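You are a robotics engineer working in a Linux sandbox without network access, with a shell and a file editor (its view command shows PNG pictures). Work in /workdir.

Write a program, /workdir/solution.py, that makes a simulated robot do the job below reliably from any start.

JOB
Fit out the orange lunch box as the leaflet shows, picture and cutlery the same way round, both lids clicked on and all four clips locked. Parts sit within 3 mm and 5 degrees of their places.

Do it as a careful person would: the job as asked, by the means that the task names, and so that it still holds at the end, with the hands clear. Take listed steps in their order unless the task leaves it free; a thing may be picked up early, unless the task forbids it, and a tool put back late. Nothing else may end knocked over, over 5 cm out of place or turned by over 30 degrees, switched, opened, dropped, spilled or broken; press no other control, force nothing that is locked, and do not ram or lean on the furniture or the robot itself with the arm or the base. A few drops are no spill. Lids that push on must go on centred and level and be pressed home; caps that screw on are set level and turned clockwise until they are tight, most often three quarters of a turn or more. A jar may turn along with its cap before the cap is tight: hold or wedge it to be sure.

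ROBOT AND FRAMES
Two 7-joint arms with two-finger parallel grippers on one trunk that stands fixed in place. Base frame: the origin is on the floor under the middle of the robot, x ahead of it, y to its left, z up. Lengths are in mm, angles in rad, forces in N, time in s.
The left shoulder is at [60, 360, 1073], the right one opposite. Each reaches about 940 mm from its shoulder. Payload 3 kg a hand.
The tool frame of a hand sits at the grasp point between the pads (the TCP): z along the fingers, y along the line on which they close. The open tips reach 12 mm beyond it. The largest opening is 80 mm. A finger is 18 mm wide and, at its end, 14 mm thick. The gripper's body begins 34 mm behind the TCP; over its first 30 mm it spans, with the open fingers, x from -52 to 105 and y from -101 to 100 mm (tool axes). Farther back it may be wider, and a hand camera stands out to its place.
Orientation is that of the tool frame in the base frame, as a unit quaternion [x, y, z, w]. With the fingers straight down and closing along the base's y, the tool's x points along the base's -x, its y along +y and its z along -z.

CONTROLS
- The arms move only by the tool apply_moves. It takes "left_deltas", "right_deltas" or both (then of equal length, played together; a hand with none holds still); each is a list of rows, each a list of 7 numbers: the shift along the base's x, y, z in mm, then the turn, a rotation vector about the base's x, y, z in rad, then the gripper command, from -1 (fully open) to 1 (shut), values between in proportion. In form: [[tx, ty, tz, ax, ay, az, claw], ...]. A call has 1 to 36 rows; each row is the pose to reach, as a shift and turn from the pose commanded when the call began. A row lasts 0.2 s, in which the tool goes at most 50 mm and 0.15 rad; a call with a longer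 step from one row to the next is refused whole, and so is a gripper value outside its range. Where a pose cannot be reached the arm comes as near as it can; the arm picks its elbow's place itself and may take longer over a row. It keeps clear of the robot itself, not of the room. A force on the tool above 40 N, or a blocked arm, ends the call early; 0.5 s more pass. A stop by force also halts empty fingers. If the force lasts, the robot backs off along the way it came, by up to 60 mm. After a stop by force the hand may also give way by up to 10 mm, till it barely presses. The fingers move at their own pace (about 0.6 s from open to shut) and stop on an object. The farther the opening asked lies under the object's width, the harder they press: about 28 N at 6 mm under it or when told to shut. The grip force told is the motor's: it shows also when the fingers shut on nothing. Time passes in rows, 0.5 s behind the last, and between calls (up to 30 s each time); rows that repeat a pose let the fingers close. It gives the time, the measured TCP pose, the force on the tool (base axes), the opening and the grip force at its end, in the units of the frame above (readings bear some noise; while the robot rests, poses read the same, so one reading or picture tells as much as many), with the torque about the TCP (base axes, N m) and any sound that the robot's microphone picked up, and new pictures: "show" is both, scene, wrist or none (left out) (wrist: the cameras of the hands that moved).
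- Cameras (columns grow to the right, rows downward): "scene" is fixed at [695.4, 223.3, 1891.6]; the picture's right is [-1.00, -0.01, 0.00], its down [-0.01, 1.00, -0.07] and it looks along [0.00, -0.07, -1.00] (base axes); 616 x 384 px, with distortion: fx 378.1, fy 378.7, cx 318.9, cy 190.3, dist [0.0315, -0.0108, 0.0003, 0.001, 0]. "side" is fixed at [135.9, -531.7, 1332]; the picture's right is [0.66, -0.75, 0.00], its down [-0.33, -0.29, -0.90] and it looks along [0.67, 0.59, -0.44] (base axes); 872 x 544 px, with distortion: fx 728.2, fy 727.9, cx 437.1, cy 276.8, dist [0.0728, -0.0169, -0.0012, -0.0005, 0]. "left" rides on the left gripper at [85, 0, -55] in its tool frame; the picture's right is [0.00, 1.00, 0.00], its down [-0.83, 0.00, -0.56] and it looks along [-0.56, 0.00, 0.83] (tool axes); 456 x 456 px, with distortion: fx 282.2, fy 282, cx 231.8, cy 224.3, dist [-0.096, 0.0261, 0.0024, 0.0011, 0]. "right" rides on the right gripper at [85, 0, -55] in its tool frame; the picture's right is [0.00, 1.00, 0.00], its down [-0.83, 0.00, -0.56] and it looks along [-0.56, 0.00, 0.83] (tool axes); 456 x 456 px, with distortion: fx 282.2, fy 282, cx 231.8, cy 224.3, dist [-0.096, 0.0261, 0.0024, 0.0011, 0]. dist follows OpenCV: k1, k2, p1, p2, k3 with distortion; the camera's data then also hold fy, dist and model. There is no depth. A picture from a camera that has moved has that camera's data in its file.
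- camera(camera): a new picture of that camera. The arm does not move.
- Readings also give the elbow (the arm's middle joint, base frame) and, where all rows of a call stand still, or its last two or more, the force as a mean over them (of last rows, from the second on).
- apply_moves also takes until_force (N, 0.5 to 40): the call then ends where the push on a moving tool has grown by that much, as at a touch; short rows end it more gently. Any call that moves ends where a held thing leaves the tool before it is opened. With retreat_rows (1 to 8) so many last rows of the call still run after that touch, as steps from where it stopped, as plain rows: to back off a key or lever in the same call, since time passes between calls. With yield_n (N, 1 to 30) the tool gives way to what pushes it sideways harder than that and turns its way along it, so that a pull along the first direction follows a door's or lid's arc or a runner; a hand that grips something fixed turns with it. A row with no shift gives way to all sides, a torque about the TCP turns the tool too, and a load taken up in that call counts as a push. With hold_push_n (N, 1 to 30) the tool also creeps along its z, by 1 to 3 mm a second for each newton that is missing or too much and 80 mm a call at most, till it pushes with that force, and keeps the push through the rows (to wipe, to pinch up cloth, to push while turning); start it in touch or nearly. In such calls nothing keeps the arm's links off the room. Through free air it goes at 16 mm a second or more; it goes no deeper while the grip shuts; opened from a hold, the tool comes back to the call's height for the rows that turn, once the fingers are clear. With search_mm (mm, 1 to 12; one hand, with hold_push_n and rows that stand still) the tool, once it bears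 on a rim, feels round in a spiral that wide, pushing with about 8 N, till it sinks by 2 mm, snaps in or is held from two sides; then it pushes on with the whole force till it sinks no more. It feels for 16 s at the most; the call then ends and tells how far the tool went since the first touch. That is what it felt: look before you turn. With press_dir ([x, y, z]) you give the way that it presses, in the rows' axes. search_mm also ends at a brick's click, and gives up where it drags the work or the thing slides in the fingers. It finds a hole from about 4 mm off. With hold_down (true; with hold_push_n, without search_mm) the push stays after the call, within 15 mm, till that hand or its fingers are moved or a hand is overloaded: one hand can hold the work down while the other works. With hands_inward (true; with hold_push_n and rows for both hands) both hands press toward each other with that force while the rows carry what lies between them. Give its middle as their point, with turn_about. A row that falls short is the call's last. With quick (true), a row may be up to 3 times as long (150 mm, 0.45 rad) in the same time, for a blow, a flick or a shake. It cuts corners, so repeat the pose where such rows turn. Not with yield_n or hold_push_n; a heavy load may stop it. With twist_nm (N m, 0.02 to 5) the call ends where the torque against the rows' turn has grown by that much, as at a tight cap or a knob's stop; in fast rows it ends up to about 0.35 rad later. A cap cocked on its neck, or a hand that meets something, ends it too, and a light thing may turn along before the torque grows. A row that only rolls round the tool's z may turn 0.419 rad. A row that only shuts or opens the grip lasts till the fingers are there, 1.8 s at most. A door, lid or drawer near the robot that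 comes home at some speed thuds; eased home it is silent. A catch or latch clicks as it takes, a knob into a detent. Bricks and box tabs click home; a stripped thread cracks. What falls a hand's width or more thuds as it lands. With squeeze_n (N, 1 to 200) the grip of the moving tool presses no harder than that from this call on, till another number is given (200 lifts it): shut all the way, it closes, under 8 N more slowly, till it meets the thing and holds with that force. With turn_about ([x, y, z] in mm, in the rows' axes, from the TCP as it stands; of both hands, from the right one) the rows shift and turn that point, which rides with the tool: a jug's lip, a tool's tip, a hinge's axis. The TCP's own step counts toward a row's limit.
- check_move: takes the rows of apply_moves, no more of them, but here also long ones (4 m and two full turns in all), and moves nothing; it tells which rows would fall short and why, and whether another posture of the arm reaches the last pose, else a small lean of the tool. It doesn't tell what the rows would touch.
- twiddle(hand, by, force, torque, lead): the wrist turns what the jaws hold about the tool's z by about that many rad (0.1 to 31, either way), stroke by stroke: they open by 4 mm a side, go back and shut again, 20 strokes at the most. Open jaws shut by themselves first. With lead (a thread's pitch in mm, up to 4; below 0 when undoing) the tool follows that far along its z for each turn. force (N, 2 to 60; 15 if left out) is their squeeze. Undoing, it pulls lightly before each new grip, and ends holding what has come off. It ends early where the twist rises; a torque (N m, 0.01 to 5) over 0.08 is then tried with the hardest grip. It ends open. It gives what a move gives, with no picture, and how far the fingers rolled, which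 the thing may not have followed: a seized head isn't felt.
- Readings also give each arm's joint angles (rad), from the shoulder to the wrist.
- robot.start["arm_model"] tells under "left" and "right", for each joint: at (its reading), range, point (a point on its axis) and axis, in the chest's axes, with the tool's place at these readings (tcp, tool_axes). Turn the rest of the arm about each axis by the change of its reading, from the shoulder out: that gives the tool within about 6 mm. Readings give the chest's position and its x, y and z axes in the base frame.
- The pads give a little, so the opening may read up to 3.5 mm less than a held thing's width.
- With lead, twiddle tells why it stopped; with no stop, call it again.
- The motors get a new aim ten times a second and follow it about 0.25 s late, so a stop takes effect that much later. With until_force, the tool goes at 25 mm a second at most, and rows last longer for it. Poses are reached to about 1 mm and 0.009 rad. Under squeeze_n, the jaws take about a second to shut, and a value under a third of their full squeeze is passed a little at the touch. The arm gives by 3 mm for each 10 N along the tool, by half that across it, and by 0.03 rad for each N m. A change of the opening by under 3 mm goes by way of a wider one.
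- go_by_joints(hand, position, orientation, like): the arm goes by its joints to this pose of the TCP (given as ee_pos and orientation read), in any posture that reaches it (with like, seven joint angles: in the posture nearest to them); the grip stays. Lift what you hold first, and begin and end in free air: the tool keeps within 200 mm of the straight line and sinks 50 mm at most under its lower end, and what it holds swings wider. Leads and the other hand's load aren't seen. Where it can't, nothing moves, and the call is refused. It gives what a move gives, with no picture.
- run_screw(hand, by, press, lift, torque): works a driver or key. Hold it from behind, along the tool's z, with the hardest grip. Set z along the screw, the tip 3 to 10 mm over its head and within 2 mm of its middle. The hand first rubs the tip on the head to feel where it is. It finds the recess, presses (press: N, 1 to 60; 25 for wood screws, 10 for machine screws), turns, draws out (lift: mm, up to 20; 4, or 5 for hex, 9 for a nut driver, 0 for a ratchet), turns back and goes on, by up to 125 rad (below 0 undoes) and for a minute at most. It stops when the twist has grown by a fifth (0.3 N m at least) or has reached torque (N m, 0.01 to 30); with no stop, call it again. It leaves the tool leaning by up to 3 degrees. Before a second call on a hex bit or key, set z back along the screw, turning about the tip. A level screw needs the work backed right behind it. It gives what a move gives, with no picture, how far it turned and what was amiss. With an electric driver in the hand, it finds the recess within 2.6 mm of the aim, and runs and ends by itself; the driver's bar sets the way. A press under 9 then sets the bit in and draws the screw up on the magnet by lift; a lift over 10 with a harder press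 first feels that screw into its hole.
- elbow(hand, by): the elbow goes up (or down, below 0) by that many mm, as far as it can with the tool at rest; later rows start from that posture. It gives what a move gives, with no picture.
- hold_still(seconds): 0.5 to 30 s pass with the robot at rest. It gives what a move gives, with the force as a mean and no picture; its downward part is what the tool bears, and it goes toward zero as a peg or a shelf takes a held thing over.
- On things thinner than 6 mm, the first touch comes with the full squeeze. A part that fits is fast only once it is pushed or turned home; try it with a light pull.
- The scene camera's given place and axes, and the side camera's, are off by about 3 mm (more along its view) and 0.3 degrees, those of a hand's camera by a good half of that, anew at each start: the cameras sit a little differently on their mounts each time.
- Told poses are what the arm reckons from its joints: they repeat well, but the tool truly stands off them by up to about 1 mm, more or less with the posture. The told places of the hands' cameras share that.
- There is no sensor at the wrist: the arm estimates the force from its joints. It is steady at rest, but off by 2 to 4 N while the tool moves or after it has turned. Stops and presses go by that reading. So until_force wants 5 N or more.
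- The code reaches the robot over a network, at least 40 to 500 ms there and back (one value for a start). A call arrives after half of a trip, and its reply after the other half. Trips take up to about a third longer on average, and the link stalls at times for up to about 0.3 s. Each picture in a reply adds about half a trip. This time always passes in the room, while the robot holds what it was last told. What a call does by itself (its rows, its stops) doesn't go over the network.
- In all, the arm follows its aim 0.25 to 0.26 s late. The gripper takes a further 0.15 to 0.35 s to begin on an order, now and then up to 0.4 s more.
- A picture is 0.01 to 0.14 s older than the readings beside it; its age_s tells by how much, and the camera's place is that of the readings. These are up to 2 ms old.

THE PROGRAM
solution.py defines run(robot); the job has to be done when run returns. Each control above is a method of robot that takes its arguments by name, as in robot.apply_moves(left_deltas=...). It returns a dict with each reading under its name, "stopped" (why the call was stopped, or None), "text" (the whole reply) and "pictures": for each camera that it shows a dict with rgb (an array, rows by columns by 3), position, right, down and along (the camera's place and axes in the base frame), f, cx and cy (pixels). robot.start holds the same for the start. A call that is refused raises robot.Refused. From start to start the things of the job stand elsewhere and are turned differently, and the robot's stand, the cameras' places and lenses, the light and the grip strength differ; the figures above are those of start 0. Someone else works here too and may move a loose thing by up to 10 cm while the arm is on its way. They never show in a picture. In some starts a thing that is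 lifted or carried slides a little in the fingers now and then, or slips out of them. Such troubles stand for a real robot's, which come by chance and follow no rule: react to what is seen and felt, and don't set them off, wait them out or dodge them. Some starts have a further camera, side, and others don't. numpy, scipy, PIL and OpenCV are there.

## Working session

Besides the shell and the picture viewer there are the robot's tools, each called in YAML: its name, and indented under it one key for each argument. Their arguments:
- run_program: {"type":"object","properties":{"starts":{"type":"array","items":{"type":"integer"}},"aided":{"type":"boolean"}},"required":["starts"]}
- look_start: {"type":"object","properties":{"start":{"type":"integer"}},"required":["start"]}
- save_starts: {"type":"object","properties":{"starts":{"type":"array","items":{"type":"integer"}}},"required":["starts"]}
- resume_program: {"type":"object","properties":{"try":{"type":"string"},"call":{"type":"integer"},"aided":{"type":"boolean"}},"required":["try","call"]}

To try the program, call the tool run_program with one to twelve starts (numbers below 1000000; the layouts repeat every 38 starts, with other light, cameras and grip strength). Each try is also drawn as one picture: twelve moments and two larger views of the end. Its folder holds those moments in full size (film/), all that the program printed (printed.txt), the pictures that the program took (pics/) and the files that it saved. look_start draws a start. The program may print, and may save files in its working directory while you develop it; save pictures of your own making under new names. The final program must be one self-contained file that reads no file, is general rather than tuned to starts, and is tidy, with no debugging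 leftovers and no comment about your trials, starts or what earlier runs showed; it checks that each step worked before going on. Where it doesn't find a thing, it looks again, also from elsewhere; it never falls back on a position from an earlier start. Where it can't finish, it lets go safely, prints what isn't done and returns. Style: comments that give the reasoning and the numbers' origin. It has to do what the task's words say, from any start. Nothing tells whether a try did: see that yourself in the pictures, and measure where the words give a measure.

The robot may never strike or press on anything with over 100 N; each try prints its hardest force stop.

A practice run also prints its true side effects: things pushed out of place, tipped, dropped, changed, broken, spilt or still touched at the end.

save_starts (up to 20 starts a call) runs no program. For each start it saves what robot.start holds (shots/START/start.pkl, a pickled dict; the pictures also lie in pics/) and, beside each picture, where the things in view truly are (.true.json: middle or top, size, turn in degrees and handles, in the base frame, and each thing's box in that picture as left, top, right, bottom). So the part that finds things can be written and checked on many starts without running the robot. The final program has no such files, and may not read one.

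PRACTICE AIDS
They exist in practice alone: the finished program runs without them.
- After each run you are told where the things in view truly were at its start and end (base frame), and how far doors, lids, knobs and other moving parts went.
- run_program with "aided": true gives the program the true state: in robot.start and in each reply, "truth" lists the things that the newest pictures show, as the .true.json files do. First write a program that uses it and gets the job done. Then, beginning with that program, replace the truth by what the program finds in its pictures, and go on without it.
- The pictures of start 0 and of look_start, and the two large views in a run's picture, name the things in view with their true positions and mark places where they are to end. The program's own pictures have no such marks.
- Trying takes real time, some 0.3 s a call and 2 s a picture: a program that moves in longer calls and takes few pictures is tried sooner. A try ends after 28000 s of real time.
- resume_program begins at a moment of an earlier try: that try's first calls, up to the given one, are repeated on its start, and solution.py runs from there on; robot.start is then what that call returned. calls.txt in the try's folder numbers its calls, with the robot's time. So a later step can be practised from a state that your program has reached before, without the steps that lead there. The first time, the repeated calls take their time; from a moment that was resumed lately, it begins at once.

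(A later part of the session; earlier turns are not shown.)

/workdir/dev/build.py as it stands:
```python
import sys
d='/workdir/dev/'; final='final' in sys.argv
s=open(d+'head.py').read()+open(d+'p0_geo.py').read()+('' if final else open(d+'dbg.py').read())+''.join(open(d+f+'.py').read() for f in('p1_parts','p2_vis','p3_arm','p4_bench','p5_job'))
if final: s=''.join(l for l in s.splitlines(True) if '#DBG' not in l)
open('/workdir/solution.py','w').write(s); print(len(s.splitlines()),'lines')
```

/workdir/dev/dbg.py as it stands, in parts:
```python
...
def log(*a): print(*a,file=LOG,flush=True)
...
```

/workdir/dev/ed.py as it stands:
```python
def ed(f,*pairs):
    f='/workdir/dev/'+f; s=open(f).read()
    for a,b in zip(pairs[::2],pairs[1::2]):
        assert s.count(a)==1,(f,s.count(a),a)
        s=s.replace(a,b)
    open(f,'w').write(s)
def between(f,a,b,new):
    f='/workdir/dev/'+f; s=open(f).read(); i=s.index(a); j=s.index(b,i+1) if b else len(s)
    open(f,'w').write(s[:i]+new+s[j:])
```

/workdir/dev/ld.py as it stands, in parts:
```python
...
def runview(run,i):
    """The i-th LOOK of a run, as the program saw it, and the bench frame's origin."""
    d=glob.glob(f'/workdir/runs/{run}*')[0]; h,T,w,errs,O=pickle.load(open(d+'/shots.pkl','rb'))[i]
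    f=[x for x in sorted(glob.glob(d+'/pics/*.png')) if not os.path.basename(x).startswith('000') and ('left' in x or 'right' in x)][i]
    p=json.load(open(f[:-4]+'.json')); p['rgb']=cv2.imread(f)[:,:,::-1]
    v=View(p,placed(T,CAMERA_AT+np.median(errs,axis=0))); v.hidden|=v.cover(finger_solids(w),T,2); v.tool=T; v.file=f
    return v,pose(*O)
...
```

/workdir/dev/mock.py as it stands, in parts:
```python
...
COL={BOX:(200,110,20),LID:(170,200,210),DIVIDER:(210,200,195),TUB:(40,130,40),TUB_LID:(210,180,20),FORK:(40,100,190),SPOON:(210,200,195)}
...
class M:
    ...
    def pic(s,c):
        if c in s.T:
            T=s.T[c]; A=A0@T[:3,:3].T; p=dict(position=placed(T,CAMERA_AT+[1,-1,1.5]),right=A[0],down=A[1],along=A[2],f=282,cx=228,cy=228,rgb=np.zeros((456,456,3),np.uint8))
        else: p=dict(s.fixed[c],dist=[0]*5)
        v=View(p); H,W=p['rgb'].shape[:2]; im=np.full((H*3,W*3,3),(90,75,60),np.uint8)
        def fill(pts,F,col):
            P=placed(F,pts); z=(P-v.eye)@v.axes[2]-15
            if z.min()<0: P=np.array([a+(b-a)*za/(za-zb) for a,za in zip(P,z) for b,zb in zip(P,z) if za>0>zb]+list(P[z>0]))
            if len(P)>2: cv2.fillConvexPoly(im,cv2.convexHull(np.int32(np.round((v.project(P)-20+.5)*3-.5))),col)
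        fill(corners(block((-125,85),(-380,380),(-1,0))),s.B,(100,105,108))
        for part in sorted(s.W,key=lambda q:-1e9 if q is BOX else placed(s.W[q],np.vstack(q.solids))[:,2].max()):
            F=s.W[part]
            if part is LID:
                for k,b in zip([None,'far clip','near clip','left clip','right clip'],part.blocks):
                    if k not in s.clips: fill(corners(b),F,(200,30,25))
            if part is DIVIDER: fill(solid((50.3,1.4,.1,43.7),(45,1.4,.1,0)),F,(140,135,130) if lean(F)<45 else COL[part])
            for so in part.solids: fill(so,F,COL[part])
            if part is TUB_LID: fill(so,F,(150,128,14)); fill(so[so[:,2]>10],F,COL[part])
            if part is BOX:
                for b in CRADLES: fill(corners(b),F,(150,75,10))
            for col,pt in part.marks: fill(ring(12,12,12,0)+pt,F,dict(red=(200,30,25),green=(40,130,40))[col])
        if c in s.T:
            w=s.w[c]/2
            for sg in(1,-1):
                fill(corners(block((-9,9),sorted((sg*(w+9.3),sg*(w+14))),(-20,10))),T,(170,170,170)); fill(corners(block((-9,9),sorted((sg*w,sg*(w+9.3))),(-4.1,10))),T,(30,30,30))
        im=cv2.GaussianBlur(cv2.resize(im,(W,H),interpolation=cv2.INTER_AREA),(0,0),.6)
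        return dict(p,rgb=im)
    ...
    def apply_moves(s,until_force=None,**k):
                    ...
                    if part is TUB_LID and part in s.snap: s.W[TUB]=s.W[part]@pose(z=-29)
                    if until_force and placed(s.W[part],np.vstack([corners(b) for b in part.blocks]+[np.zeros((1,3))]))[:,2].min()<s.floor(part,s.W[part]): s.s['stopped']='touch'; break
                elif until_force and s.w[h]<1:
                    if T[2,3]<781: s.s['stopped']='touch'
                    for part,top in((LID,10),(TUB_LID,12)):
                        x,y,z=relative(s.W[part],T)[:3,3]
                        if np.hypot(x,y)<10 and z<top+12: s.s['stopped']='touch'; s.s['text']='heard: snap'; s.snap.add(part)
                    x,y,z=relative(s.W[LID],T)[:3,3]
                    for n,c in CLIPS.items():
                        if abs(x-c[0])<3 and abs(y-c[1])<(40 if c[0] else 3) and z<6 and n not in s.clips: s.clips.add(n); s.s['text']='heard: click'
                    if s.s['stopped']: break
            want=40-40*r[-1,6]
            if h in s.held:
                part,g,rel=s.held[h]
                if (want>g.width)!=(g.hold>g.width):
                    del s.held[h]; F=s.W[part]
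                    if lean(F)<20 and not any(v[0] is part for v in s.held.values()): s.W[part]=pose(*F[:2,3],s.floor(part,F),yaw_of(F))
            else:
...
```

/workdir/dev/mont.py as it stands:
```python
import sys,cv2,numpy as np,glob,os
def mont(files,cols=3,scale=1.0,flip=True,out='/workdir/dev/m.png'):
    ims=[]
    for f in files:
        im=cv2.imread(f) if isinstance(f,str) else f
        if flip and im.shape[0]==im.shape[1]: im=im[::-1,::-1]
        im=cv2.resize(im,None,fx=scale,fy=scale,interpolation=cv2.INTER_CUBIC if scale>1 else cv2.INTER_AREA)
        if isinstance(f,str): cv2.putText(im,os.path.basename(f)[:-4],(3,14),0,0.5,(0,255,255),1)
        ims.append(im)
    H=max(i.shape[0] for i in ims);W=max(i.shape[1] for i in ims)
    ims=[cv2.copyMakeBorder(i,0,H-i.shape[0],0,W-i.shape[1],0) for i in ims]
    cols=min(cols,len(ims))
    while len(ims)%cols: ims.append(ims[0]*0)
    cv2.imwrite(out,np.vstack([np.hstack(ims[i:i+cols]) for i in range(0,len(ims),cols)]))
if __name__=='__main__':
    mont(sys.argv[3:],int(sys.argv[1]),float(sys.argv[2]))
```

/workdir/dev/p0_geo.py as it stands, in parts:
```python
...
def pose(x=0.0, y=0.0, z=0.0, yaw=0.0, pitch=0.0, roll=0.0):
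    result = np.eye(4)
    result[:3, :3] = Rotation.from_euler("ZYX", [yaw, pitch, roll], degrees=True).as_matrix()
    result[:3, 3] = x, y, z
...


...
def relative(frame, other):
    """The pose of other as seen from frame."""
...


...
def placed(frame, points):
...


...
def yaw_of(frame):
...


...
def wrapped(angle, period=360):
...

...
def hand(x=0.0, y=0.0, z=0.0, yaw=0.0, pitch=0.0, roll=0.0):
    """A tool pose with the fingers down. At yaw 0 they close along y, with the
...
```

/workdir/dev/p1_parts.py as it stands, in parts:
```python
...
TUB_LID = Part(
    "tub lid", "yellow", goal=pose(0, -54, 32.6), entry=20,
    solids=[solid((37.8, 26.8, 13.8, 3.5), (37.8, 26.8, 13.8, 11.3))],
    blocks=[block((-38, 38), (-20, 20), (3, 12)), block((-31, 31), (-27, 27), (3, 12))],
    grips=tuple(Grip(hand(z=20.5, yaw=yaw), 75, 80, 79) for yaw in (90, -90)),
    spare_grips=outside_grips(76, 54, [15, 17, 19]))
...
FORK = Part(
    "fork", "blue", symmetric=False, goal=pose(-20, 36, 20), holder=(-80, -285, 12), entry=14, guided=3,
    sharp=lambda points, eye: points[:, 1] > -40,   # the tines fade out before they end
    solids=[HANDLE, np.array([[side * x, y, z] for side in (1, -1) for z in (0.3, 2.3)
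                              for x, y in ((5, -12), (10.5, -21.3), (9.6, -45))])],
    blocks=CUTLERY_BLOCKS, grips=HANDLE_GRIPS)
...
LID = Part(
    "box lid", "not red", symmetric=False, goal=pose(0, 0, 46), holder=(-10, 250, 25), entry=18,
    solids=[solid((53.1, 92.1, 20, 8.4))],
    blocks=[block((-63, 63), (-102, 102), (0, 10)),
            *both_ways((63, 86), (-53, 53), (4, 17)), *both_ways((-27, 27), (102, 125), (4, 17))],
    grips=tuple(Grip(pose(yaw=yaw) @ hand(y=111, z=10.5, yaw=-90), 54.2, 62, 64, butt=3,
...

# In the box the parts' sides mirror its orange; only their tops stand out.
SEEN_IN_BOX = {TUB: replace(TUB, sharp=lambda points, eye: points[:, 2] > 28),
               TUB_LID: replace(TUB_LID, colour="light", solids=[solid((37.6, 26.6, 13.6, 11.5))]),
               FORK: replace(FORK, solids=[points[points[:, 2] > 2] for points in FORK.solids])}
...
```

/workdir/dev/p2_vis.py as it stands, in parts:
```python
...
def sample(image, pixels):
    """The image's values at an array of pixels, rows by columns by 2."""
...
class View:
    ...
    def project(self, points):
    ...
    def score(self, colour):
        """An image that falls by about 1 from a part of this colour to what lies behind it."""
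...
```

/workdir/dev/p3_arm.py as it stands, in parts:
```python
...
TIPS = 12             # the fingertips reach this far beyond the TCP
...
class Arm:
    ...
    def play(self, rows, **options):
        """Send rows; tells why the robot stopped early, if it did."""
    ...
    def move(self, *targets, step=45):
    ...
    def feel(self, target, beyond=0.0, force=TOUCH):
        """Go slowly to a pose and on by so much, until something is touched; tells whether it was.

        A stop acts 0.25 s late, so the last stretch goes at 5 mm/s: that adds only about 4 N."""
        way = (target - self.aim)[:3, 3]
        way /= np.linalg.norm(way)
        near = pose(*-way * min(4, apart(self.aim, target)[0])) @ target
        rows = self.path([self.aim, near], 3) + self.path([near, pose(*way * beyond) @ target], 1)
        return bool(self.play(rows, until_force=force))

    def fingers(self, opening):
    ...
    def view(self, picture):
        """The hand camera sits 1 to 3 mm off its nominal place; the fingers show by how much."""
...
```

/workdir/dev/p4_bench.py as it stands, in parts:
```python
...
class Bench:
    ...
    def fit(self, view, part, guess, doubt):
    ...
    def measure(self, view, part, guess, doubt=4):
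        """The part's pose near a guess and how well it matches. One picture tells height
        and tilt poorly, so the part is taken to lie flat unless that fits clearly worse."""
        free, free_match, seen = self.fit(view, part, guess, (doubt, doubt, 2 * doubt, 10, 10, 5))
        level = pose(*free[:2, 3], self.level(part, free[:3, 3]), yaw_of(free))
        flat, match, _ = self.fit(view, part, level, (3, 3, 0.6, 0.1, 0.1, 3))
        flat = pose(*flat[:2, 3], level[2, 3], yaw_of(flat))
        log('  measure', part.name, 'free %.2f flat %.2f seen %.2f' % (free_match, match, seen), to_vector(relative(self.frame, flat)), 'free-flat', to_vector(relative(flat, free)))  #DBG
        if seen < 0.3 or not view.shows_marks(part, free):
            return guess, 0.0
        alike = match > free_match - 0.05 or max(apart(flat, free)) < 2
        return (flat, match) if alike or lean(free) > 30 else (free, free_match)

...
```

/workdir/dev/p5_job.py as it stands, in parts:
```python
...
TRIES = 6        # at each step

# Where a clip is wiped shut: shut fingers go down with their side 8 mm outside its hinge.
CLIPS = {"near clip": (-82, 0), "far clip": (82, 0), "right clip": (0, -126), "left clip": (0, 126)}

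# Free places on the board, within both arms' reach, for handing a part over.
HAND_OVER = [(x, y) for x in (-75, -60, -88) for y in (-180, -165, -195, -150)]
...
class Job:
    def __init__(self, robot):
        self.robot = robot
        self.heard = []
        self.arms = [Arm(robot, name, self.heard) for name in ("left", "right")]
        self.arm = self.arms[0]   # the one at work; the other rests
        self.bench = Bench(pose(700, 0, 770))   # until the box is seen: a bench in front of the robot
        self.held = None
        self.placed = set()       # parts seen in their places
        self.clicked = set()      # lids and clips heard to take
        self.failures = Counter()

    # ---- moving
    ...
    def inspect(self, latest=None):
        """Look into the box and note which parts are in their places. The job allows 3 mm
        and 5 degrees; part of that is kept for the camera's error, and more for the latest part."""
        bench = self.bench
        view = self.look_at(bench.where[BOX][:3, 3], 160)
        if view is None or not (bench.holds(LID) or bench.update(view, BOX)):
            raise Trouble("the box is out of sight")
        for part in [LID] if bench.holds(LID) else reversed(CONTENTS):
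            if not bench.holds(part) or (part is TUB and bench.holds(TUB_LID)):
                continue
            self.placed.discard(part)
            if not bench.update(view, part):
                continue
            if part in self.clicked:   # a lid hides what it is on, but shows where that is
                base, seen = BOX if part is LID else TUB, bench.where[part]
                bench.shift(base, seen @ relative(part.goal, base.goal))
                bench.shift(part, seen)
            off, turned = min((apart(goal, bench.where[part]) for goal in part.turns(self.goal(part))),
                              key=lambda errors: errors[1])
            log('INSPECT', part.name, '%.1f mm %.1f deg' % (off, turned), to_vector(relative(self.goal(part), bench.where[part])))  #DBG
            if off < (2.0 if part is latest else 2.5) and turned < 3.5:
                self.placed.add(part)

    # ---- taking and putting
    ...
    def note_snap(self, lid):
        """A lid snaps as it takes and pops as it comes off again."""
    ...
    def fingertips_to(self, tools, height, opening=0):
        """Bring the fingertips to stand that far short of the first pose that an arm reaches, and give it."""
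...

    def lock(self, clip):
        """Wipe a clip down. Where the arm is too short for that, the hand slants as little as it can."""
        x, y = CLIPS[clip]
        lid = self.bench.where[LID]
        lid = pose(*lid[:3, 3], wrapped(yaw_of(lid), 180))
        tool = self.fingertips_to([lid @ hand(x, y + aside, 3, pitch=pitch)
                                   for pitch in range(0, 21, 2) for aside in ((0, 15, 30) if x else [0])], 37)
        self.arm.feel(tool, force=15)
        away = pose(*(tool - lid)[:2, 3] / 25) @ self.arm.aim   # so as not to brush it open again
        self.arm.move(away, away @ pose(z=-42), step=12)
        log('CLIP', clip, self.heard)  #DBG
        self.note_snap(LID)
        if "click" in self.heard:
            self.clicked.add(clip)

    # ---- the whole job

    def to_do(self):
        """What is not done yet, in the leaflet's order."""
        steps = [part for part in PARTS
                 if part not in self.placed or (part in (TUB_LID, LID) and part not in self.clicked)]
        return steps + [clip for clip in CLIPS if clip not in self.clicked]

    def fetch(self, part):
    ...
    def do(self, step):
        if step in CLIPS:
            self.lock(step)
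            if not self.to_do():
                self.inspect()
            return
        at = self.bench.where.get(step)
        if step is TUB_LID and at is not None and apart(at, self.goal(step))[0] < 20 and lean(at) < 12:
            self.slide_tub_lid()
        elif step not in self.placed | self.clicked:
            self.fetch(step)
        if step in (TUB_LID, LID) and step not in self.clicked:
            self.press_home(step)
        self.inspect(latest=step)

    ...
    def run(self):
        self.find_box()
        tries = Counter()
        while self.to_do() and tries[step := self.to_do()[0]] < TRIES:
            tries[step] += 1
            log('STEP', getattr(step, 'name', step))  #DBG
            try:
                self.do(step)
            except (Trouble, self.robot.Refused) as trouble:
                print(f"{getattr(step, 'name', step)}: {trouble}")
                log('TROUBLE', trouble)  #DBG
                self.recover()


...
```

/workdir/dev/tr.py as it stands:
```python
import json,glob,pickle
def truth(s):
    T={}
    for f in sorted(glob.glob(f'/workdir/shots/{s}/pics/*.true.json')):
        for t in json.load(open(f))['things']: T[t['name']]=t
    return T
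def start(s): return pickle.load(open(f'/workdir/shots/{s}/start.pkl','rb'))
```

resume_program:
  try: "025_start42"
  call: 174

```text
start 42: the program ran to its end; ended at 329 s after 9 calls; force stops 0; side effects: none; picture: runs/028_start42/film.png
truly, at the start (base frame, mm): lunch box divider middle [780.0, -25.0, 791.0], turned -90.0 degrees; pickle tub middle [832.0, -109.0, 785.0], turned -103.0 degrees; small spoon middle [747.0, -150.0, 784.0], turned -90.0 degrees; small fork middle [705.0, -150.0, 783.0], turned -90.0 degrees; pickle tub lid middle [785.0, -266.0, 772.0], turned -35.0 degrees; balloon lunch box lid middle [775.0, 385.0, 799.0], turned -90.0 degrees; orange lunch box right end clip middle [775.0, 272.0, 805.0], turned to 110.0 degrees (shut 0.0, open 110.0); orange lunch box middle [785.0, 135.0, 794.0], turned -90.0 degrees; orange lunch box near side clip middle [700.0, 385.0, 805.0], turned to 110.0 degrees (shut 0.0, open 110.0); lunch box work board middle [765.0, 135.0, 779.0], turned -90.0 degrees; purple lunch box left end clip middle [795.0, -480.0, 932.0], turned to -0.0 degrees (shut 0.0, open 110.0); purple lunch box near side clip middle [736.0, -583.0, 932.0], turned to -0.0 degrees (shut 0.0, open 110.0); orange lunch box far side clip middle [850.0, 385.0, 805.0], turned to 110.0 degrees (shut 0.0, open 110.0); purple lunch box lid middle [800.0, -580.0, 941.0], turned -87.0 degrees; lunch box leaflet middle [979.0, 149.0, 893.0], turned -90.0 degrees; orange lunch box left end clip middle [775.0, 498.0, 805.0], turned to 110.0 degrees (shut 0.0, open 110.0)
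truly, at the end (base frame, mm): lunch box divider middle [789.0, 118.0, 794.0], turned -91.0 degrees; pickle tub middle [787.0, 81.0, 788.0], turned 89.0 degrees; small spoon middle [808.0, 171.0, 792.0], turned -90.0 degrees; small fork middle [768.0, 170.0, 791.0], turned -91.0 degrees; pickle tub lid middle [787.0, 82.0, 807.0], turned -91.0 degrees; balloon lunch box lid middle [788.0, 135.0, 821.0], turned -90.0 degrees; orange lunch box near side clip middle [722.0, 135.0, 811.0], turned to 0.1 degrees (shut 0.0, open 110.0); orange lunch box middle [788.0, 135.0, 794.0], turned -91.0 degrees; lunch box work board middle [765.0, 135.0, 779.0], turned -90.0 degrees; orange lunch box right end clip middle [787.0, 22.0, 827.0], turned to 109.9 degrees (shut 0.0, open 110.0); orange lunch box left end clip middle [788.0, 249.0, 826.0], turned to 106.5 degrees (shut 0.0, open 110.0); orange lunch box far side clip middle [862.0, 135.0, 827.0], turned to 109.9 degrees (shut 0.0, open 110.0); lunch box leaflet middle [979.0, 149.0, 893.0], turned -90.0 degrees; purple lunch box near side clip middle [736.0, -583.0, 932.0], turned to -0.0 degrees (shut 0.0, open 110.0); pink lunch box right end clip middle [1117.0, 116.0, 870.0], turned to -0.0 degrees (shut 0.0, open 110.0); purple lunch box left end clip middle [795.0, -480.0, 932.0], turned to -0.0 degrees (shut 0.0, open 110.0)
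truly, parts that move: orange lunch box right end clip turns from 0 (shut) to 110 (open) degrees: 110 at the start, 109.9 to 110 on the way, 109.9 at the end; orange lunch box near side clip turns from 0 (shut) to 110 (open) degrees: 110 at the start, 0 to 110 on the way, 0.1 at the end; purple lunch box left end clip turns from 0 (shut) to 110 (open) degrees: -0 at the start, -0 to -0 on the way, -0 at the end; purple lunch box near side clip turns from 0 (shut) to 110 (open) degrees: -0 at the start, -0 to -0 on the way, -0 at the end; orange lunch box far side clip turns from 0 (shut) to 110 (open) degrees: 110 at the start, 109.9 to 110 on the way, 109.9 at the end; orange lunch box left end clip turns from 0 (shut) to 110 (open) degrees: 110 at the start, 106.5 to 110 on the way, 106.5 at the end; pink lunch box right end clip turns from 0 (shut) to 110 (open) degrees: -0 at the start, -0 to -0 on the way, -0 at the end; right bench cupboard door turns from 0 (shut) to 108 (open) degrees: 0 at the start, 0 to 0 on the way, 0 at the end
down [-85.5  -0.3  49.3] []
1 [-84.   -0.1  49.2] []
2 [-84.   -0.9  48.9] []
3 [-82.3   0.3  48.9] ['click']
4 [-81.3  -0.5  48.9] []
5 [-81.    0.1  49.1] []
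6 [-79.2   0.5  49.2] []
out [-88.7   0.4  90.1] []
```

```bash
cd /workdir/dev && cat > t.py <<'E'
from ld import *
ims=[]
for run,i,at in(('025_start41',21,(-1.4,-1.6)),('025_start41',22,(-.9,-1.2))):
    v,O=runview(run,i); F=O@pose(*at,46)
    im=cv2.resize((v.rgb[:,:,::-1]*255).astype(np.uint8),None,fx=2,fy=2,interpolation=cv2.INTER_CUBIC)
    for yaw,r,h in((0,64.5,45),(180,64.5,45),(90,103.5,20),(-90,103.5,20)):
        P=placed(F@pose(yaw=yaw),[[[r+d,y,7.5+d*.36+1] for y in np.linspace(-h,h,9)] for d in(10,14,18)])
        px=v.project(P); print(run,i,yaw,sample(v.score('red'),px).mean(axis=1))
        for p in px.reshape(-1,2): cv2.circle(im,tuple(((p+.5)*2).astype(int).tolist()),1,(255,255,0),-1)
    ims.append(im[::-1,::-1][300:850,150:850])
cv2.imwrite('m.png',np.hstack(ims))
E
python3 t.py
```

```text
025_start41 21 0 [1.   1.   0.98]
025_start41 21 180 [1.   1.   0.99]
025_start41 21 90 [1.   1.   0.91]
025_start41 21 -90 [1.   1.   0.99]
025_start41 22 0 [0.   0.01 0.03]
025_start41 22 180 [0. 0. 0.]
025_start41 22 90 [0. 0. 0.]
025_start41 22 -90 [0. 0. 0.]
```

View /workdir/dev/m.png

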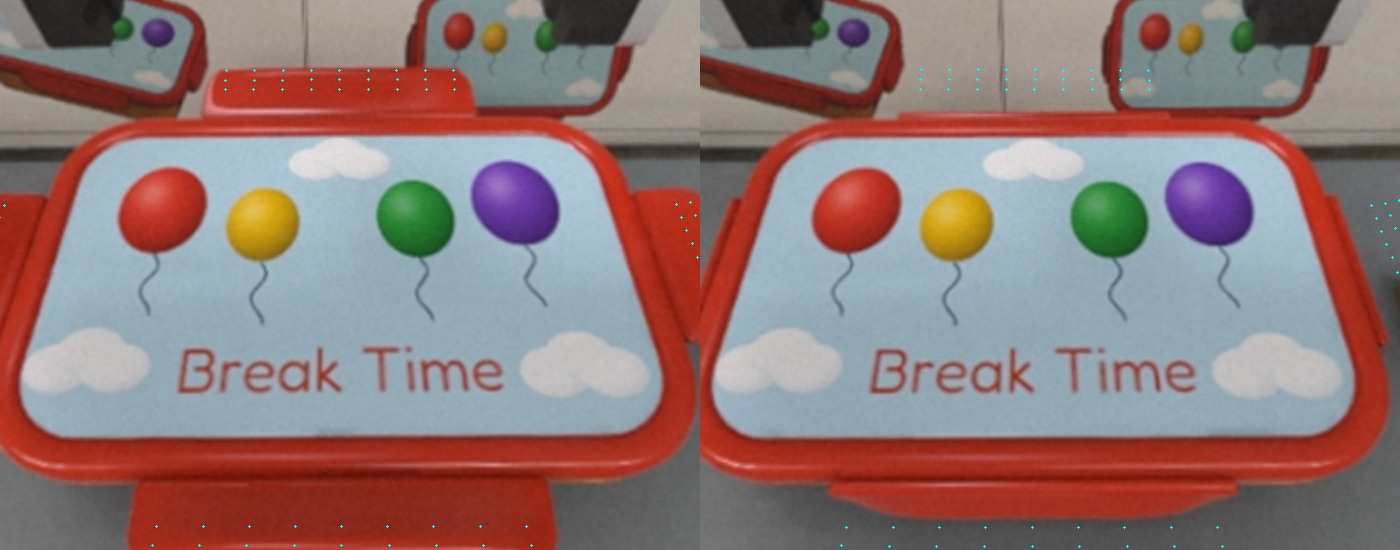

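```bash
cd /workdir/dev && python3 - <<'E'
from ed import *
ed('p1_parts.py','''# In the box the parts' sides''','''# The clips' hinges on the lid, each with its x pointing outward, in the leaflet's order.
CLIPS = {name: pose(yaw=yaw) @ pose(out, 0, 7.5) for name, yaw, out in (
    ("near clip", 180, 64.5), ("far clip", 0, 64.5), ("right clip", -90, 103.5), ("left clip", 90, 103.5))}
OPEN_CLIP = [[(x, y, 1 + 0.36 * x) for x in (10, 14) for y in range(-20, 21, 5)]]   # it rises by 20 degrees
CLIP_LIP = 6   # a shut clip's lip stands this far outside its hinge

# In the box the parts' sides''')
between('p5_job.py','# Where a clip is wiped shut','# Free places on the board','')
between('p5_job.py','    def lock(self, clip):','    # ---- the whole job','''    def lock(self, clip):
        """Wipe a clip down with shut fingers, 2.5 mm clear of where it ends, and push it home unless
        its catch has taken it. The hand is turned so that one finger pushes: two prise the lid loose.
        Where the arm is too short, the hand slants as little as it can."""
        arm_yaw = wrapped(yaw_of(self.bench.where[LID]), 180) + 15
        hinge = self.bench.where[LID] @ CLIPS[clip]
        outward = hinge[:3, 0]
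        bulk = np.abs(outward @ pose(yaw=arm_yaw)[:3, :2]) @ (9, 14.5)   # the shut fingers' half sizes
        tool = self.fingertips_to(
            [hand(*placed(hinge, (CLIP_LIP + 2.5 + bulk, aside, -16.5)), arm_yaw, pitch) @ pose(z=-TIPS)
             for pitch in range(0, 21, 2) for aside in (0, 15, -15)], 37)
        self.arm.feel(tool, force=15)
        if "click" not in self.heard:
            self.arm.feel(pose(*-4 * outward) @ self.arm.aim, force=15)
        away = pose(*4 * outward) @ self.arm.aim   # so as not to brush it open again
        self.arm.move(away, away @ pose(z=-42), step=12)
        log('CLIP', clip, self.heard)  #DBG
        self.note_snap(LID)
        if "click" in self.heard:
            self.clicked.add(clip)

''')
ed('p5_job.py',
'''        self.failures = Counter()
''','''        self.tries = Counter()    # by step
        self.misses = Counter()   # by arm and grip
''',
'''            if off < (2.0 if part is latest else 2.5) and turned < 3.5:
                self.placed.add(part)
''','''            if off < min(3, (1.7 if part is latest else 2.3) + 0.3 * self.tries[part]) and turned < 3.5:
                self.placed.add(part)
        for clip, hinge in CLIPS.items() if LID in self.placed else ():
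            red = sample(view.score("red"), view.project(placed(bench.where[LID] @ hinge, OPEN_CLIP))).mean()
            self.placed.discard(clip)
            if red < 0.7 and (clip in self.clicked or self.tries[clip] > 2):
                self.placed.add(clip)
''',
'for clip in CLIPS if clip not in self.clicked]','for clip in CLIPS if clip not in self.placed]',
'''        if step in CLIPS:
            self.lock(step)
            if not self.to_do():
                self.inspect()
            return
        at = self.bench.where.get(step)
        if step is TUB_LID''','''        at = self.bench.where.get(step)
        if step in CLIPS:
            self.lock(step)
        elif step is TUB_LID''',
'''        tries = Counter()
        while self.to_do() and tries[step := self.to_do()[0]] < TRIES:
            tries[step] += 1
''','''        while self.to_do() and self.tries[step := self.to_do()[0]] < TRIES:
            self.tries[step] += 1
''')
s=open('p5_job.py').read().replace('self.failures','self.misses'); open('p5_job.py','w').write(s)
ed('p3_arm.py','''        way /= np.linalg.norm(way)
''','''        way /= max(np.linalg.norm(way), 1e-6)
''','''        return bool(self.play(rows, until_force=force))
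''','''        return any(self.play(rows[first:first + 36], until_force=force) for first in range(0, len(rows), 36))
''')
E
python3 build.py; sed -i 's/for n,c in CLIPS.items():/for n,c in {n:placed(H,(22,0,0)).round() for n,H in CLIPS.items()}.items():/; s/abs(x-c\[0\])<3 and abs(y-c\[1\])<(40 if c\[0\] else 3)/abs(x-c[0])<8 and abs(y-c[1])<(40 if c[0] else 8)/' mock.py; time python3 mock.py 0 2 35
```

```text
1273 lines
fork: neither hand can take the fork as it lies
fork: neither hand can take the fork as it lies
fork: neither hand can take the fork as it lies
fork: neither hand can take the fork as it lies
fork: neither hand can take the fork as it lies
Not done: fork, spoon, box lid, near clip, far clip, right clip, left clip
0 divider 0.7 tub 0.3 tub lid 0.4 fork 0.3 spoon 326.3 box lid 251.1 calls 123 pics 43 35 s
fork: neither hand can take the fork as it lies
fork: neither hand can take the fork as it lies
fork: neither hand can take the fork as it lies
fork: neither hand can take the fork as it lies
fork: neither hand can take the fork as it lies
Not done: fork, spoon, box lid, near clip, far clip, right clip, left clip
2 divider 0.7 tub 0.2 tub lid 0.3 fork 0.3 spoon 326.3 box lid 251.1 calls 106 pics 41 38 s
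fork: neither hand can take the fork as it lies
fork: neither hand can take the fork as it lies
fork: neither hand can take the fork as it lies
fork: neither hand can take the fork as it lies
fork: neither hand can take the fork as it lies
Not done: fork, spoon, box lid, near clip, far clip, right clip, left clip
35 divider 1.4 tub 0.2 tub lid 0.3 fork 0.1 spoon 326.3 box lid 251.1 calls 122 pics 43 36 s
real	1m50.712s
user	1m37.282s
sys	0m0.941s
```

```bash
cd /workdir/dev && python3 - <<'E'
from ed import *
ed('p4_bench.py','''        free, free_match, seen = self.fit(view, part, guess, (doubt, doubt, 2 * doubt, 10, 10, 5))
''','''        tilts = np.where(np.ptp(np.vstack(part.solids), axis=0)[1::-1] > 40, 10, 1)   # a narrow part's roll doesn't show
        free, free_match, seen = self.fit(view, part, guess, (doubt, doubt, 2 * doubt, *tilts, 5))
''')
ed('mock.py',"            for so in part.solids: fill(so,F,COL[part])\n","            for so in (SEEN_IN_BOX[part] if part is FORK and abs(relative(s.B,F)[1,3])<90 and F[2,3]<800 else part).solids: fill(so,F,COL[part])\n")
E
python3 build.py; python3 mock.py 0
```

```text
1274 lines
The lunch box is fitted out and locked.
0 divider 0.7 tub 0.3 tub lid 0.4 fork 0.3 spoon 0.2 box lid 1.4 calls 150 pics 30 20 s
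```

run_program:
  starts: [43,44,45,47]
  aided: true

```text
start 43: the program ran to its end; ended at 326 s after 153 calls; force stops 0; side effects: none; picture: runs/029_start43/film.png
truly, at the start (base frame, mm): lunch box divider middle [680.0, -25.0, 791.0], turned -90.0 degrees; pickle tub middle [749.0, -268.0, 781.0], turned -107.0 degrees; small spoon middle [647.0, -150.0, 784.0], turned -90.0 degrees; small fork middle [605.0, -150.0, 783.0], turned -90.0 degrees; pickle tub lid middle [647.0, -267.0, 772.0], turned 53.0 degrees; balloon lunch box lid middle [675.0, 385.0, 799.0], turned -90.0 degrees; orange lunch box middle [685.0, 135.0, 794.0], turned -90.0 degrees; lunch box work board middle [665.0, 135.0, 779.0], turned -90.0 degrees; orange lunch box right end clip middle [675.0, 271.0, 805.0], turned to 110.0 degrees (shut 0.0, open 110.0); purple lunch box left end clip middle [695.0, -480.0, 932.0], turned to -0.0 degrees (shut 0.0, open 110.0); orange lunch box near side clip middle [600.0, 385.0, 805.0], turned to 110.0 degrees (shut 0.0, open 110.0); purple lunch box near side clip middle [635.0, -584.0, 932.0], turned to -0.0 degrees (shut 0.0, open 110.0); lunch box leaflet middle [879.0, 149.0, 893.0], turned -90.0 degrees; purple lunch box lid middle [700.0, -580.0, 941.0], turned -87.0 degrees
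truly, at the end (base frame, mm): lunch box divider middle [685.0, 117.0, 794.0], turned -90.0 degrees; pickle tub middle [686.0, 80.0, 788.0], turned -90.0 degrees; small spoon middle [705.0, 171.0, 792.0], turned -90.0 degrees; small fork middle [665.0, 171.0, 791.0], turned -90.0 degrees; pickle tub lid middle [686.0, 80.0, 806.0], turned 90.0 degrees; balloon lunch box lid middle [685.0, 135.0, 820.0], turned -90.0 degrees; purple lunch box near side clip middle [635.0, -584.0, 932.0], turned to -0.0 degrees (shut 0.0, open 110.0); purple lunch box left end clip middle [695.0, -480.0, 932.0], turned to -0.0 degrees (shut 0.0, open 110.0); purple lunch box lid middle [700.0, -580.0, 941.0], turned -87.0 degrees; purple lunch box middle [700.0, -580.0, 915.0], turned -87.0 degrees; purple lunch box far side clip middle [764.0, -577.0, 932.0], turned to -0.0 degrees (shut 0.0, open 110.0); orange lunch box left end clip middle [685.0, 239.0, 812.0], turned to 0.2 degrees (shut 0.0, open 110.0); orange lunch box near side clip middle [619.0, 135.0, 811.0], turned to 0.3 degrees (shut 0.0, open 110.0)
truly, parts that move: orange lunch box right end clip turns from 0 (shut) to 110 (open) degrees: 110 at the start, 0.2 to 110 on the way, 0.2 at the end; purple lunch box left end clip turns from 0 (shut) to 110 (open) degrees: -0 at the start, -0 to -0 on the way, -0 at the end; orange lunch box near side clip turns from 0 (shut) to 110 (open) degrees: 110 at the start, 0.2 to 110 on the way, 0.3 at the end; purple lunch box near side clip turns from 0 (shut) to 110 (open) degrees: -0 at the start, -0 to -0 on the way, -0 at the end; purple lunch box far side clip turns from 0 (shut) to 110 (open) degrees: -0 at the start, -0 to -0 on the way, -0 at the end; orange lunch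 box far side clip turns from 0 (shut) to 110 (open) degrees: 110 at the start, 0.2 to 110 on the way, 0.3 at the end; orange lunch box left end clip turns from 0 (shut) to 110 (open) degrees: 110 at the start, 0.2 to 110 on the way, 0.2 at the end; pink lunch box near side clip turns from 0 (shut) to 110 (open) degrees: -0 at the start, -0 to -0 on the way, -0 at the end
The lunch box is fitted out and locked.

start 44: the program ran to its end; ended at 151 s after 113 calls; force stops 0; side effects: none; picture: runs/029_start44/film.png
truly, at the start (base frame, mm): lunch box divider middle [680.0, -25.0, 791.0], turned -90.0 degrees; pickle tub middle [641.0, -327.0, 776.0], turned 84.0 degrees; small spoon middle [647.0, -150.0, 784.0], turned -90.0 degrees; small fork middle [605.0, -150.0, 783.0], turned -90.0 degrees; pickle tub lid middle [782.0, -117.0, 772.0], turned 4.0 degrees; balloon lunch box lid middle [675.0, 385.0, 799.0], turned -90.0 degrees; purple lunch box left end clip middle [695.0, -480.0, 932.0], turned to -0.0 degrees (shut 0.0, open 110.0); orange lunch box middle [685.0, 135.0, 794.0], turned -90.0 degrees; purple lunch box near side clip middle [635.0, -584.0, 932.0], turned to -0.0 degrees (shut 0.0, open 110.0); orange lunch box right end clip middle [675.0, 271.0, 805.0], turned to 110.0 degrees (shut 0.0, open 110.0); lunch box work board middle [665.0, 135.0, 779.0], turned -90.0 degrees; purple lunch box lid middle [700.0, -580.0, 941.0], turned -87.0 degrees; purple lunch box middle [700.0, -580.0, 915.0], turned -87.0 degrees; orange lunch box near side clip middle [600.0, 385.0, 805.0], turned to 110.0 degrees (shut 0.0, open 110.0); lunch box leaflet middle [879.0, 149.0, 893.0], turned -90.0 degrees; polythene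 bag middle [915.0, -351.0, 773.0], its own corners [[918.0, -271.0, 785.0], [969.0, -384.0, 774.0], [930.0, -424.0, 760.0], [956.0, -308.0, 772.0]], 53% lying open
truly, at the end (base frame, mm): lunch box divider middle [685.0, 116.0, 794.0], turned -90.0 degrees; pickle tub middle [687.0, 80.0, 788.0], turned -90.0 degrees; small spoon middle [647.0, -150.0, 784.0], turned -90.0 degrees; small fork middle [605.0, -150.0, 783.0], turned -90.0 degrees; pickle tub lid middle [782.0, -117.0, 772.0], turned 4.0 degrees; balloon lunch box lid middle [675.0, 385.0, 799.0], turned -90.0 degrees; purple lunch box near side clip middle [635.0, -584.0, 932.0], turned to -0.0 degrees (shut 0.0, open 110.0); orange lunch box near side clip middle [600.0, 385.0, 805.0], turned to 110.0 degrees (shut 0.0, open 110.0); purple lunch box left end clip middle [695.0, -480.0, 932.0], turned to -0.0 degrees (shut 0.0, open 110.0); purple lunch box lid middle [700.0, -580.0, 941.0], turned -87.0 degrees; purple lunch box middle [700.0, -580.0, 915.0], turned -87.0 degrees; orange lunch box left end clip middle [675.0, 498.0, 805.0], turned to 110.0 degrees (shut 0.0, open 110.0); orange lunch box right end clip middle [675.0, 271.0, 805.0], turned to 110.0 degrees (shut 0.0, open 110.0); purple lunch box far side clip middle [764.0, -577.0, 932.0], turned to -0.0 degrees (shut 0.0, open 110.0); orange lunch box far side clip middle [750.0, 385.0, 805.0], turned to 110.0 degrees (shut 0.0, open 110.0)
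truly, parts that move: purple lunch box left end clip turns from 0 (shut) to 110 (open) degrees: -0 at the start, -0 to -0 on the way, -0 at the end; purple lunch box near side clip turns from 0 (shut) to 110 (open) degrees: -0 at the start, -0 to -0 on the way, -0 at the end; orange lunch box right end clip turns from 0 (shut) to 110 (open) degrees: 110 at the start, 110 to 110 on the way, 110 at the end; orange lunch box near side clip turns from 0 (shut) to 110 (open) degrees: 110 at the start, 110 to 110 on the way, 110 at the end; orange lunch box far side clip turns from 0 (shut) to 110 (open) degrees: 110 at the start, 110 to 110 on the way, 110 at the end; orange lunch box left end clip turns from 0 (shut) to 110 (open) degrees: 110 at the start, 110 to 110 on the way, 110 at the end; pink lunch box near side clip turns from 0 (shut) to 110 (open) degrees: -0 at the start, -0 to -0 on the way, -0 at the end; purple lunch box far side clip turns from 0 (shut) to 110 (open) degrees: -0 at the start, -0 to -0 on the way, -0 at the end
tub lid: neither hand can take the tub lid as it lies
tub lid: neither hand can take the tub lid as it lies
tub lid: neither hand can take the tub lid as it lies
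tub lid: neither hand can take the tub lid as it lies
tub lid: neither hand can take the tub lid as it lies
tub lid: neither hand can take the tub lid as it lies
Not done: tub lid, fork, spoon, box lid, near clip, far clip, right clip, left clip

start 45: the program ran to its end; ended at 250 s after 137 calls; force stops 0; side effects: none; picture: runs/029_start45/film.png
truly, at the start (base frame, mm): lunch box divider middle [680.0, -25.0, 791.0], turned -90.0 degrees; pickle tub middle [721.0, -100.0, 785.0], turned -90.0 degrees; small spoon middle [647.0, -150.0, 784.0], turned -90.0 degrees; small fork middle [605.0, -150.0, 783.0], turned -90.0 degrees; pickle tub lid middle [715.0, -214.0, 775.0], turned -5.0 degrees; balloon lunch box lid middle [675.0, 385.0, 799.0], turned -90.0 degrees; orange lunch box right end clip middle [675.0, 271.0, 805.0], turned to 110.0 degrees (shut 0.0, open 110.0); orange lunch box near side clip middle [600.0, 385.0, 805.0], turned to 110.0 degrees (shut 0.0, open 110.0); orange lunch box middle [685.0, 135.0, 794.0], turned -90.0 degrees; lunch box work board middle [665.0, 135.0, 779.0], turned -90.0 degrees; purple lunch box left end clip middle [695.0, -480.0, 932.0], turned to -0.0 degrees (shut 0.0, open 110.0); purple lunch box near side clip middle [635.0, -584.0, 932.0], turned to -0.0 degrees (shut 0.0, open 110.0); orange lunch box far side clip middle [750.0, 385.0, 805.0], turned to 110.0 degrees (shut 0.0, open 110.0); purple lunch box lid middle [700.0, -580.0, 941.0], turned -87.0 degrees; purple lunch box middle [700.0, -580.0, 915.0], turned -87.0 degrees; orange lunch box left end clip middle [675.0, 498.0, 805.0], turned to 110.0 degrees (shut 0.0, open 110.0)
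truly, at the end (base frame, mm): lunch box divider middle [686.0, 117.0, 794.0], turned -90.0 degrees; pickle tub middle [685.0, 81.0, 788.0], turned -90.0 degrees; small spoon middle [705.0, 170.0, 792.0], turned -90.0 degrees; small fork middle [664.0, 170.0, 791.0], turned -90.0 degrees; pickle tub lid middle [685.0, 81.0, 807.0], turned 91.0 degrees; balloon lunch box lid middle [684.0, 135.0, 820.0], turned -90.0 degrees; purple lunch box near side clip middle [635.0, -584.0, 932.0], turned to -0.0 degrees (shut 0.0, open 110.0); purple lunch box left end clip middle [695.0, -480.0, 932.0], turned to -0.0 degrees (shut 0.0, open 110.0); purple lunch box lid middle [700.0, -580.0, 941.0], turned -87.0 degrees; purple lunch box middle [700.0, -580.0, 915.0], turned -87.0 degrees; purple lunch box far side clip middle [764.0, -577.0, 932.0], turned to -0.0 degrees (shut 0.0, open 110.0); orange lunch box left end clip middle [684.0, 239.0, 812.0], turned to 0.2 degrees (shut 0.0, open 110.0); orange lunch box near side clip middle [619.0, 135.0, 811.0], turned to 0.3 degrees (shut 0.0, open 110.0)
truly, parts that move: orange lunch box right end clip turns from 0 (shut) to 110 (open) degrees: 110 at the start, 0.2 to 110 on the way, 0.2 at the end; orange lunch box near side clip turns from 0 (shut) to 110 (open) degrees: 110 at the start, 0.3 to 110 on the way, 0.3 at the end; purple lunch box left end clip turns from 0 (shut) to 110 (open) degrees: -0 at the start, -0 to -0 on the way, -0 at the end; purple lunch box near side clip turns from 0 (shut) to 110 (open) degrees: -0 at the start, -0 to -0 on the way, -0 at the end; orange lunch box far side clip turns from 0 (shut) to 110 (open) degrees: 110 at the start, 0.1 to 110 on the way, 0.3 at the end; orange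 lunch box left end clip turns from 0 (shut) to 110 (open) degrees: 110 at the start, 0.2 to 110 on the way, 0.2 at the end; purple lunch box far side clip turns from 0 (shut) to 110 (open) degrees: -0 at the start, -0 to -0 on the way, -0 at the end; pink lunch box near side clip turns from 0 (shut) to 110 (open) degrees: -0 at the start, -0 to -0 on the way, -0 at the end
The lunch box is fitted out and locked.

start 47: the program ran to its end; ended at 392 s after 181 calls; force stops 0; side effects: none; picture: runs/029_start47/film.png
truly, at the start (base frame, mm): lunch box divider middle [780.0, 25.0, 791.0], turned -90.0 degrees; pickle tub middle [864.0, -235.0, 776.0], turned 107.0 degrees; small spoon middle [747.0, -100.0, 784.0], turned -90.0 degrees; small fork middle [705.0, -100.0, 783.0], turned -90.0 degrees; pickle tub lid middle [848.0, -88.0, 775.0], turned -172.0 degrees; balloon lunch box lid middle [775.0, 435.0, 799.0], turned -90.0 degrees; orange lunch box middle [785.0, 185.0, 794.0], turned -90.0 degrees; lunch box work board middle [765.0, 185.0, 779.0], turned -90.0 degrees; orange lunch box right end clip middle [775.0, 321.0, 805.0], turned to 110.0 degrees (shut 0.0, open 110.0); orange lunch box near side clip middle [700.0, 435.0, 805.0], turned to 110.0 degrees (shut 0.0, open 110.0); purple lunch box left end clip middle [795.0, -430.0, 932.0], turned to -0.0 degrees (shut 0.0, open 110.0); orange lunch box far side clip middle [850.0, 435.0, 805.0], turned to 110.0 degrees (shut 0.0, open 110.0); purple lunch box near side clip middle [735.0, -534.0, 932.0], turned to -0.0 degrees (shut 0.0, open 110.0)
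truly, at the end (base frame, mm): lunch box divider middle [784.0, 167.0, 794.0], turned -90.0 degrees; pickle tub middle [783.0, 130.0, 788.0], turned -90.0 degrees; small spoon middle [803.0, 223.0, 792.0], turned -90.0 degrees; small fork middle [763.0, 220.0, 791.0], turned -90.0 degrees; pickle tub lid middle [783.0, 130.0, 807.0], turned -90.0 degrees; balloon lunch box lid middle [783.0, 185.0, 820.0], turned -90.0 degrees; purple lunch box left end clip middle [795.0, -430.0, 932.0], turned to -0.0 degrees (shut 0.0, open 110.0); purple lunch box lid middle [800.0, -530.0, 941.0], turned -87.0 degrees; purple lunch box middle [800.0, -530.0, 915.0], turned -87.0 degrees
truly, parts that move: orange lunch box right end clip turns from 0 (shut) to 110 (open) degrees: 110 at the start, 0.2 to 110 on the way, 0.3 at the end; orange lunch box near side clip turns from 0 (shut) to 110 (open) degrees: 110 at the start, 0.3 to 110 on the way, 0.4 at the end; purple lunch box left end clip turns from 0 (shut) to 110 (open) degrees: -0 at the start, -0 to -0 on the way, -0 at the end; orange lunch box far side clip turns from 0 (shut) to 110 (open) degrees: 110 at the start, 0.3 to 110 on the way, 0.3 at the end; purple lunch box near side clip turns from 0 (shut) to 110 (open) degrees: -0 at the start, -0 to -0 on the way, -0 at the end; orange lunch box left end clip turns from 0 (shut) to 110 (open) degrees: 110 at the start, 0.2 to 110 on the way, 0.2 at the end; pink lunch box near side clip turns from 0 (shut) to 110 (open) degrees: -0 at the start, -0 to -0 on the way, -0 at the end; right bench cupboard door turns from 0 (shut) to 108 (open) degrees: 0 at the start, 0 to 0 on the way, 0 at the end
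spoon: the spoon doesn't sit in the hand as it should
The lunch box is fitted out and locked.
```

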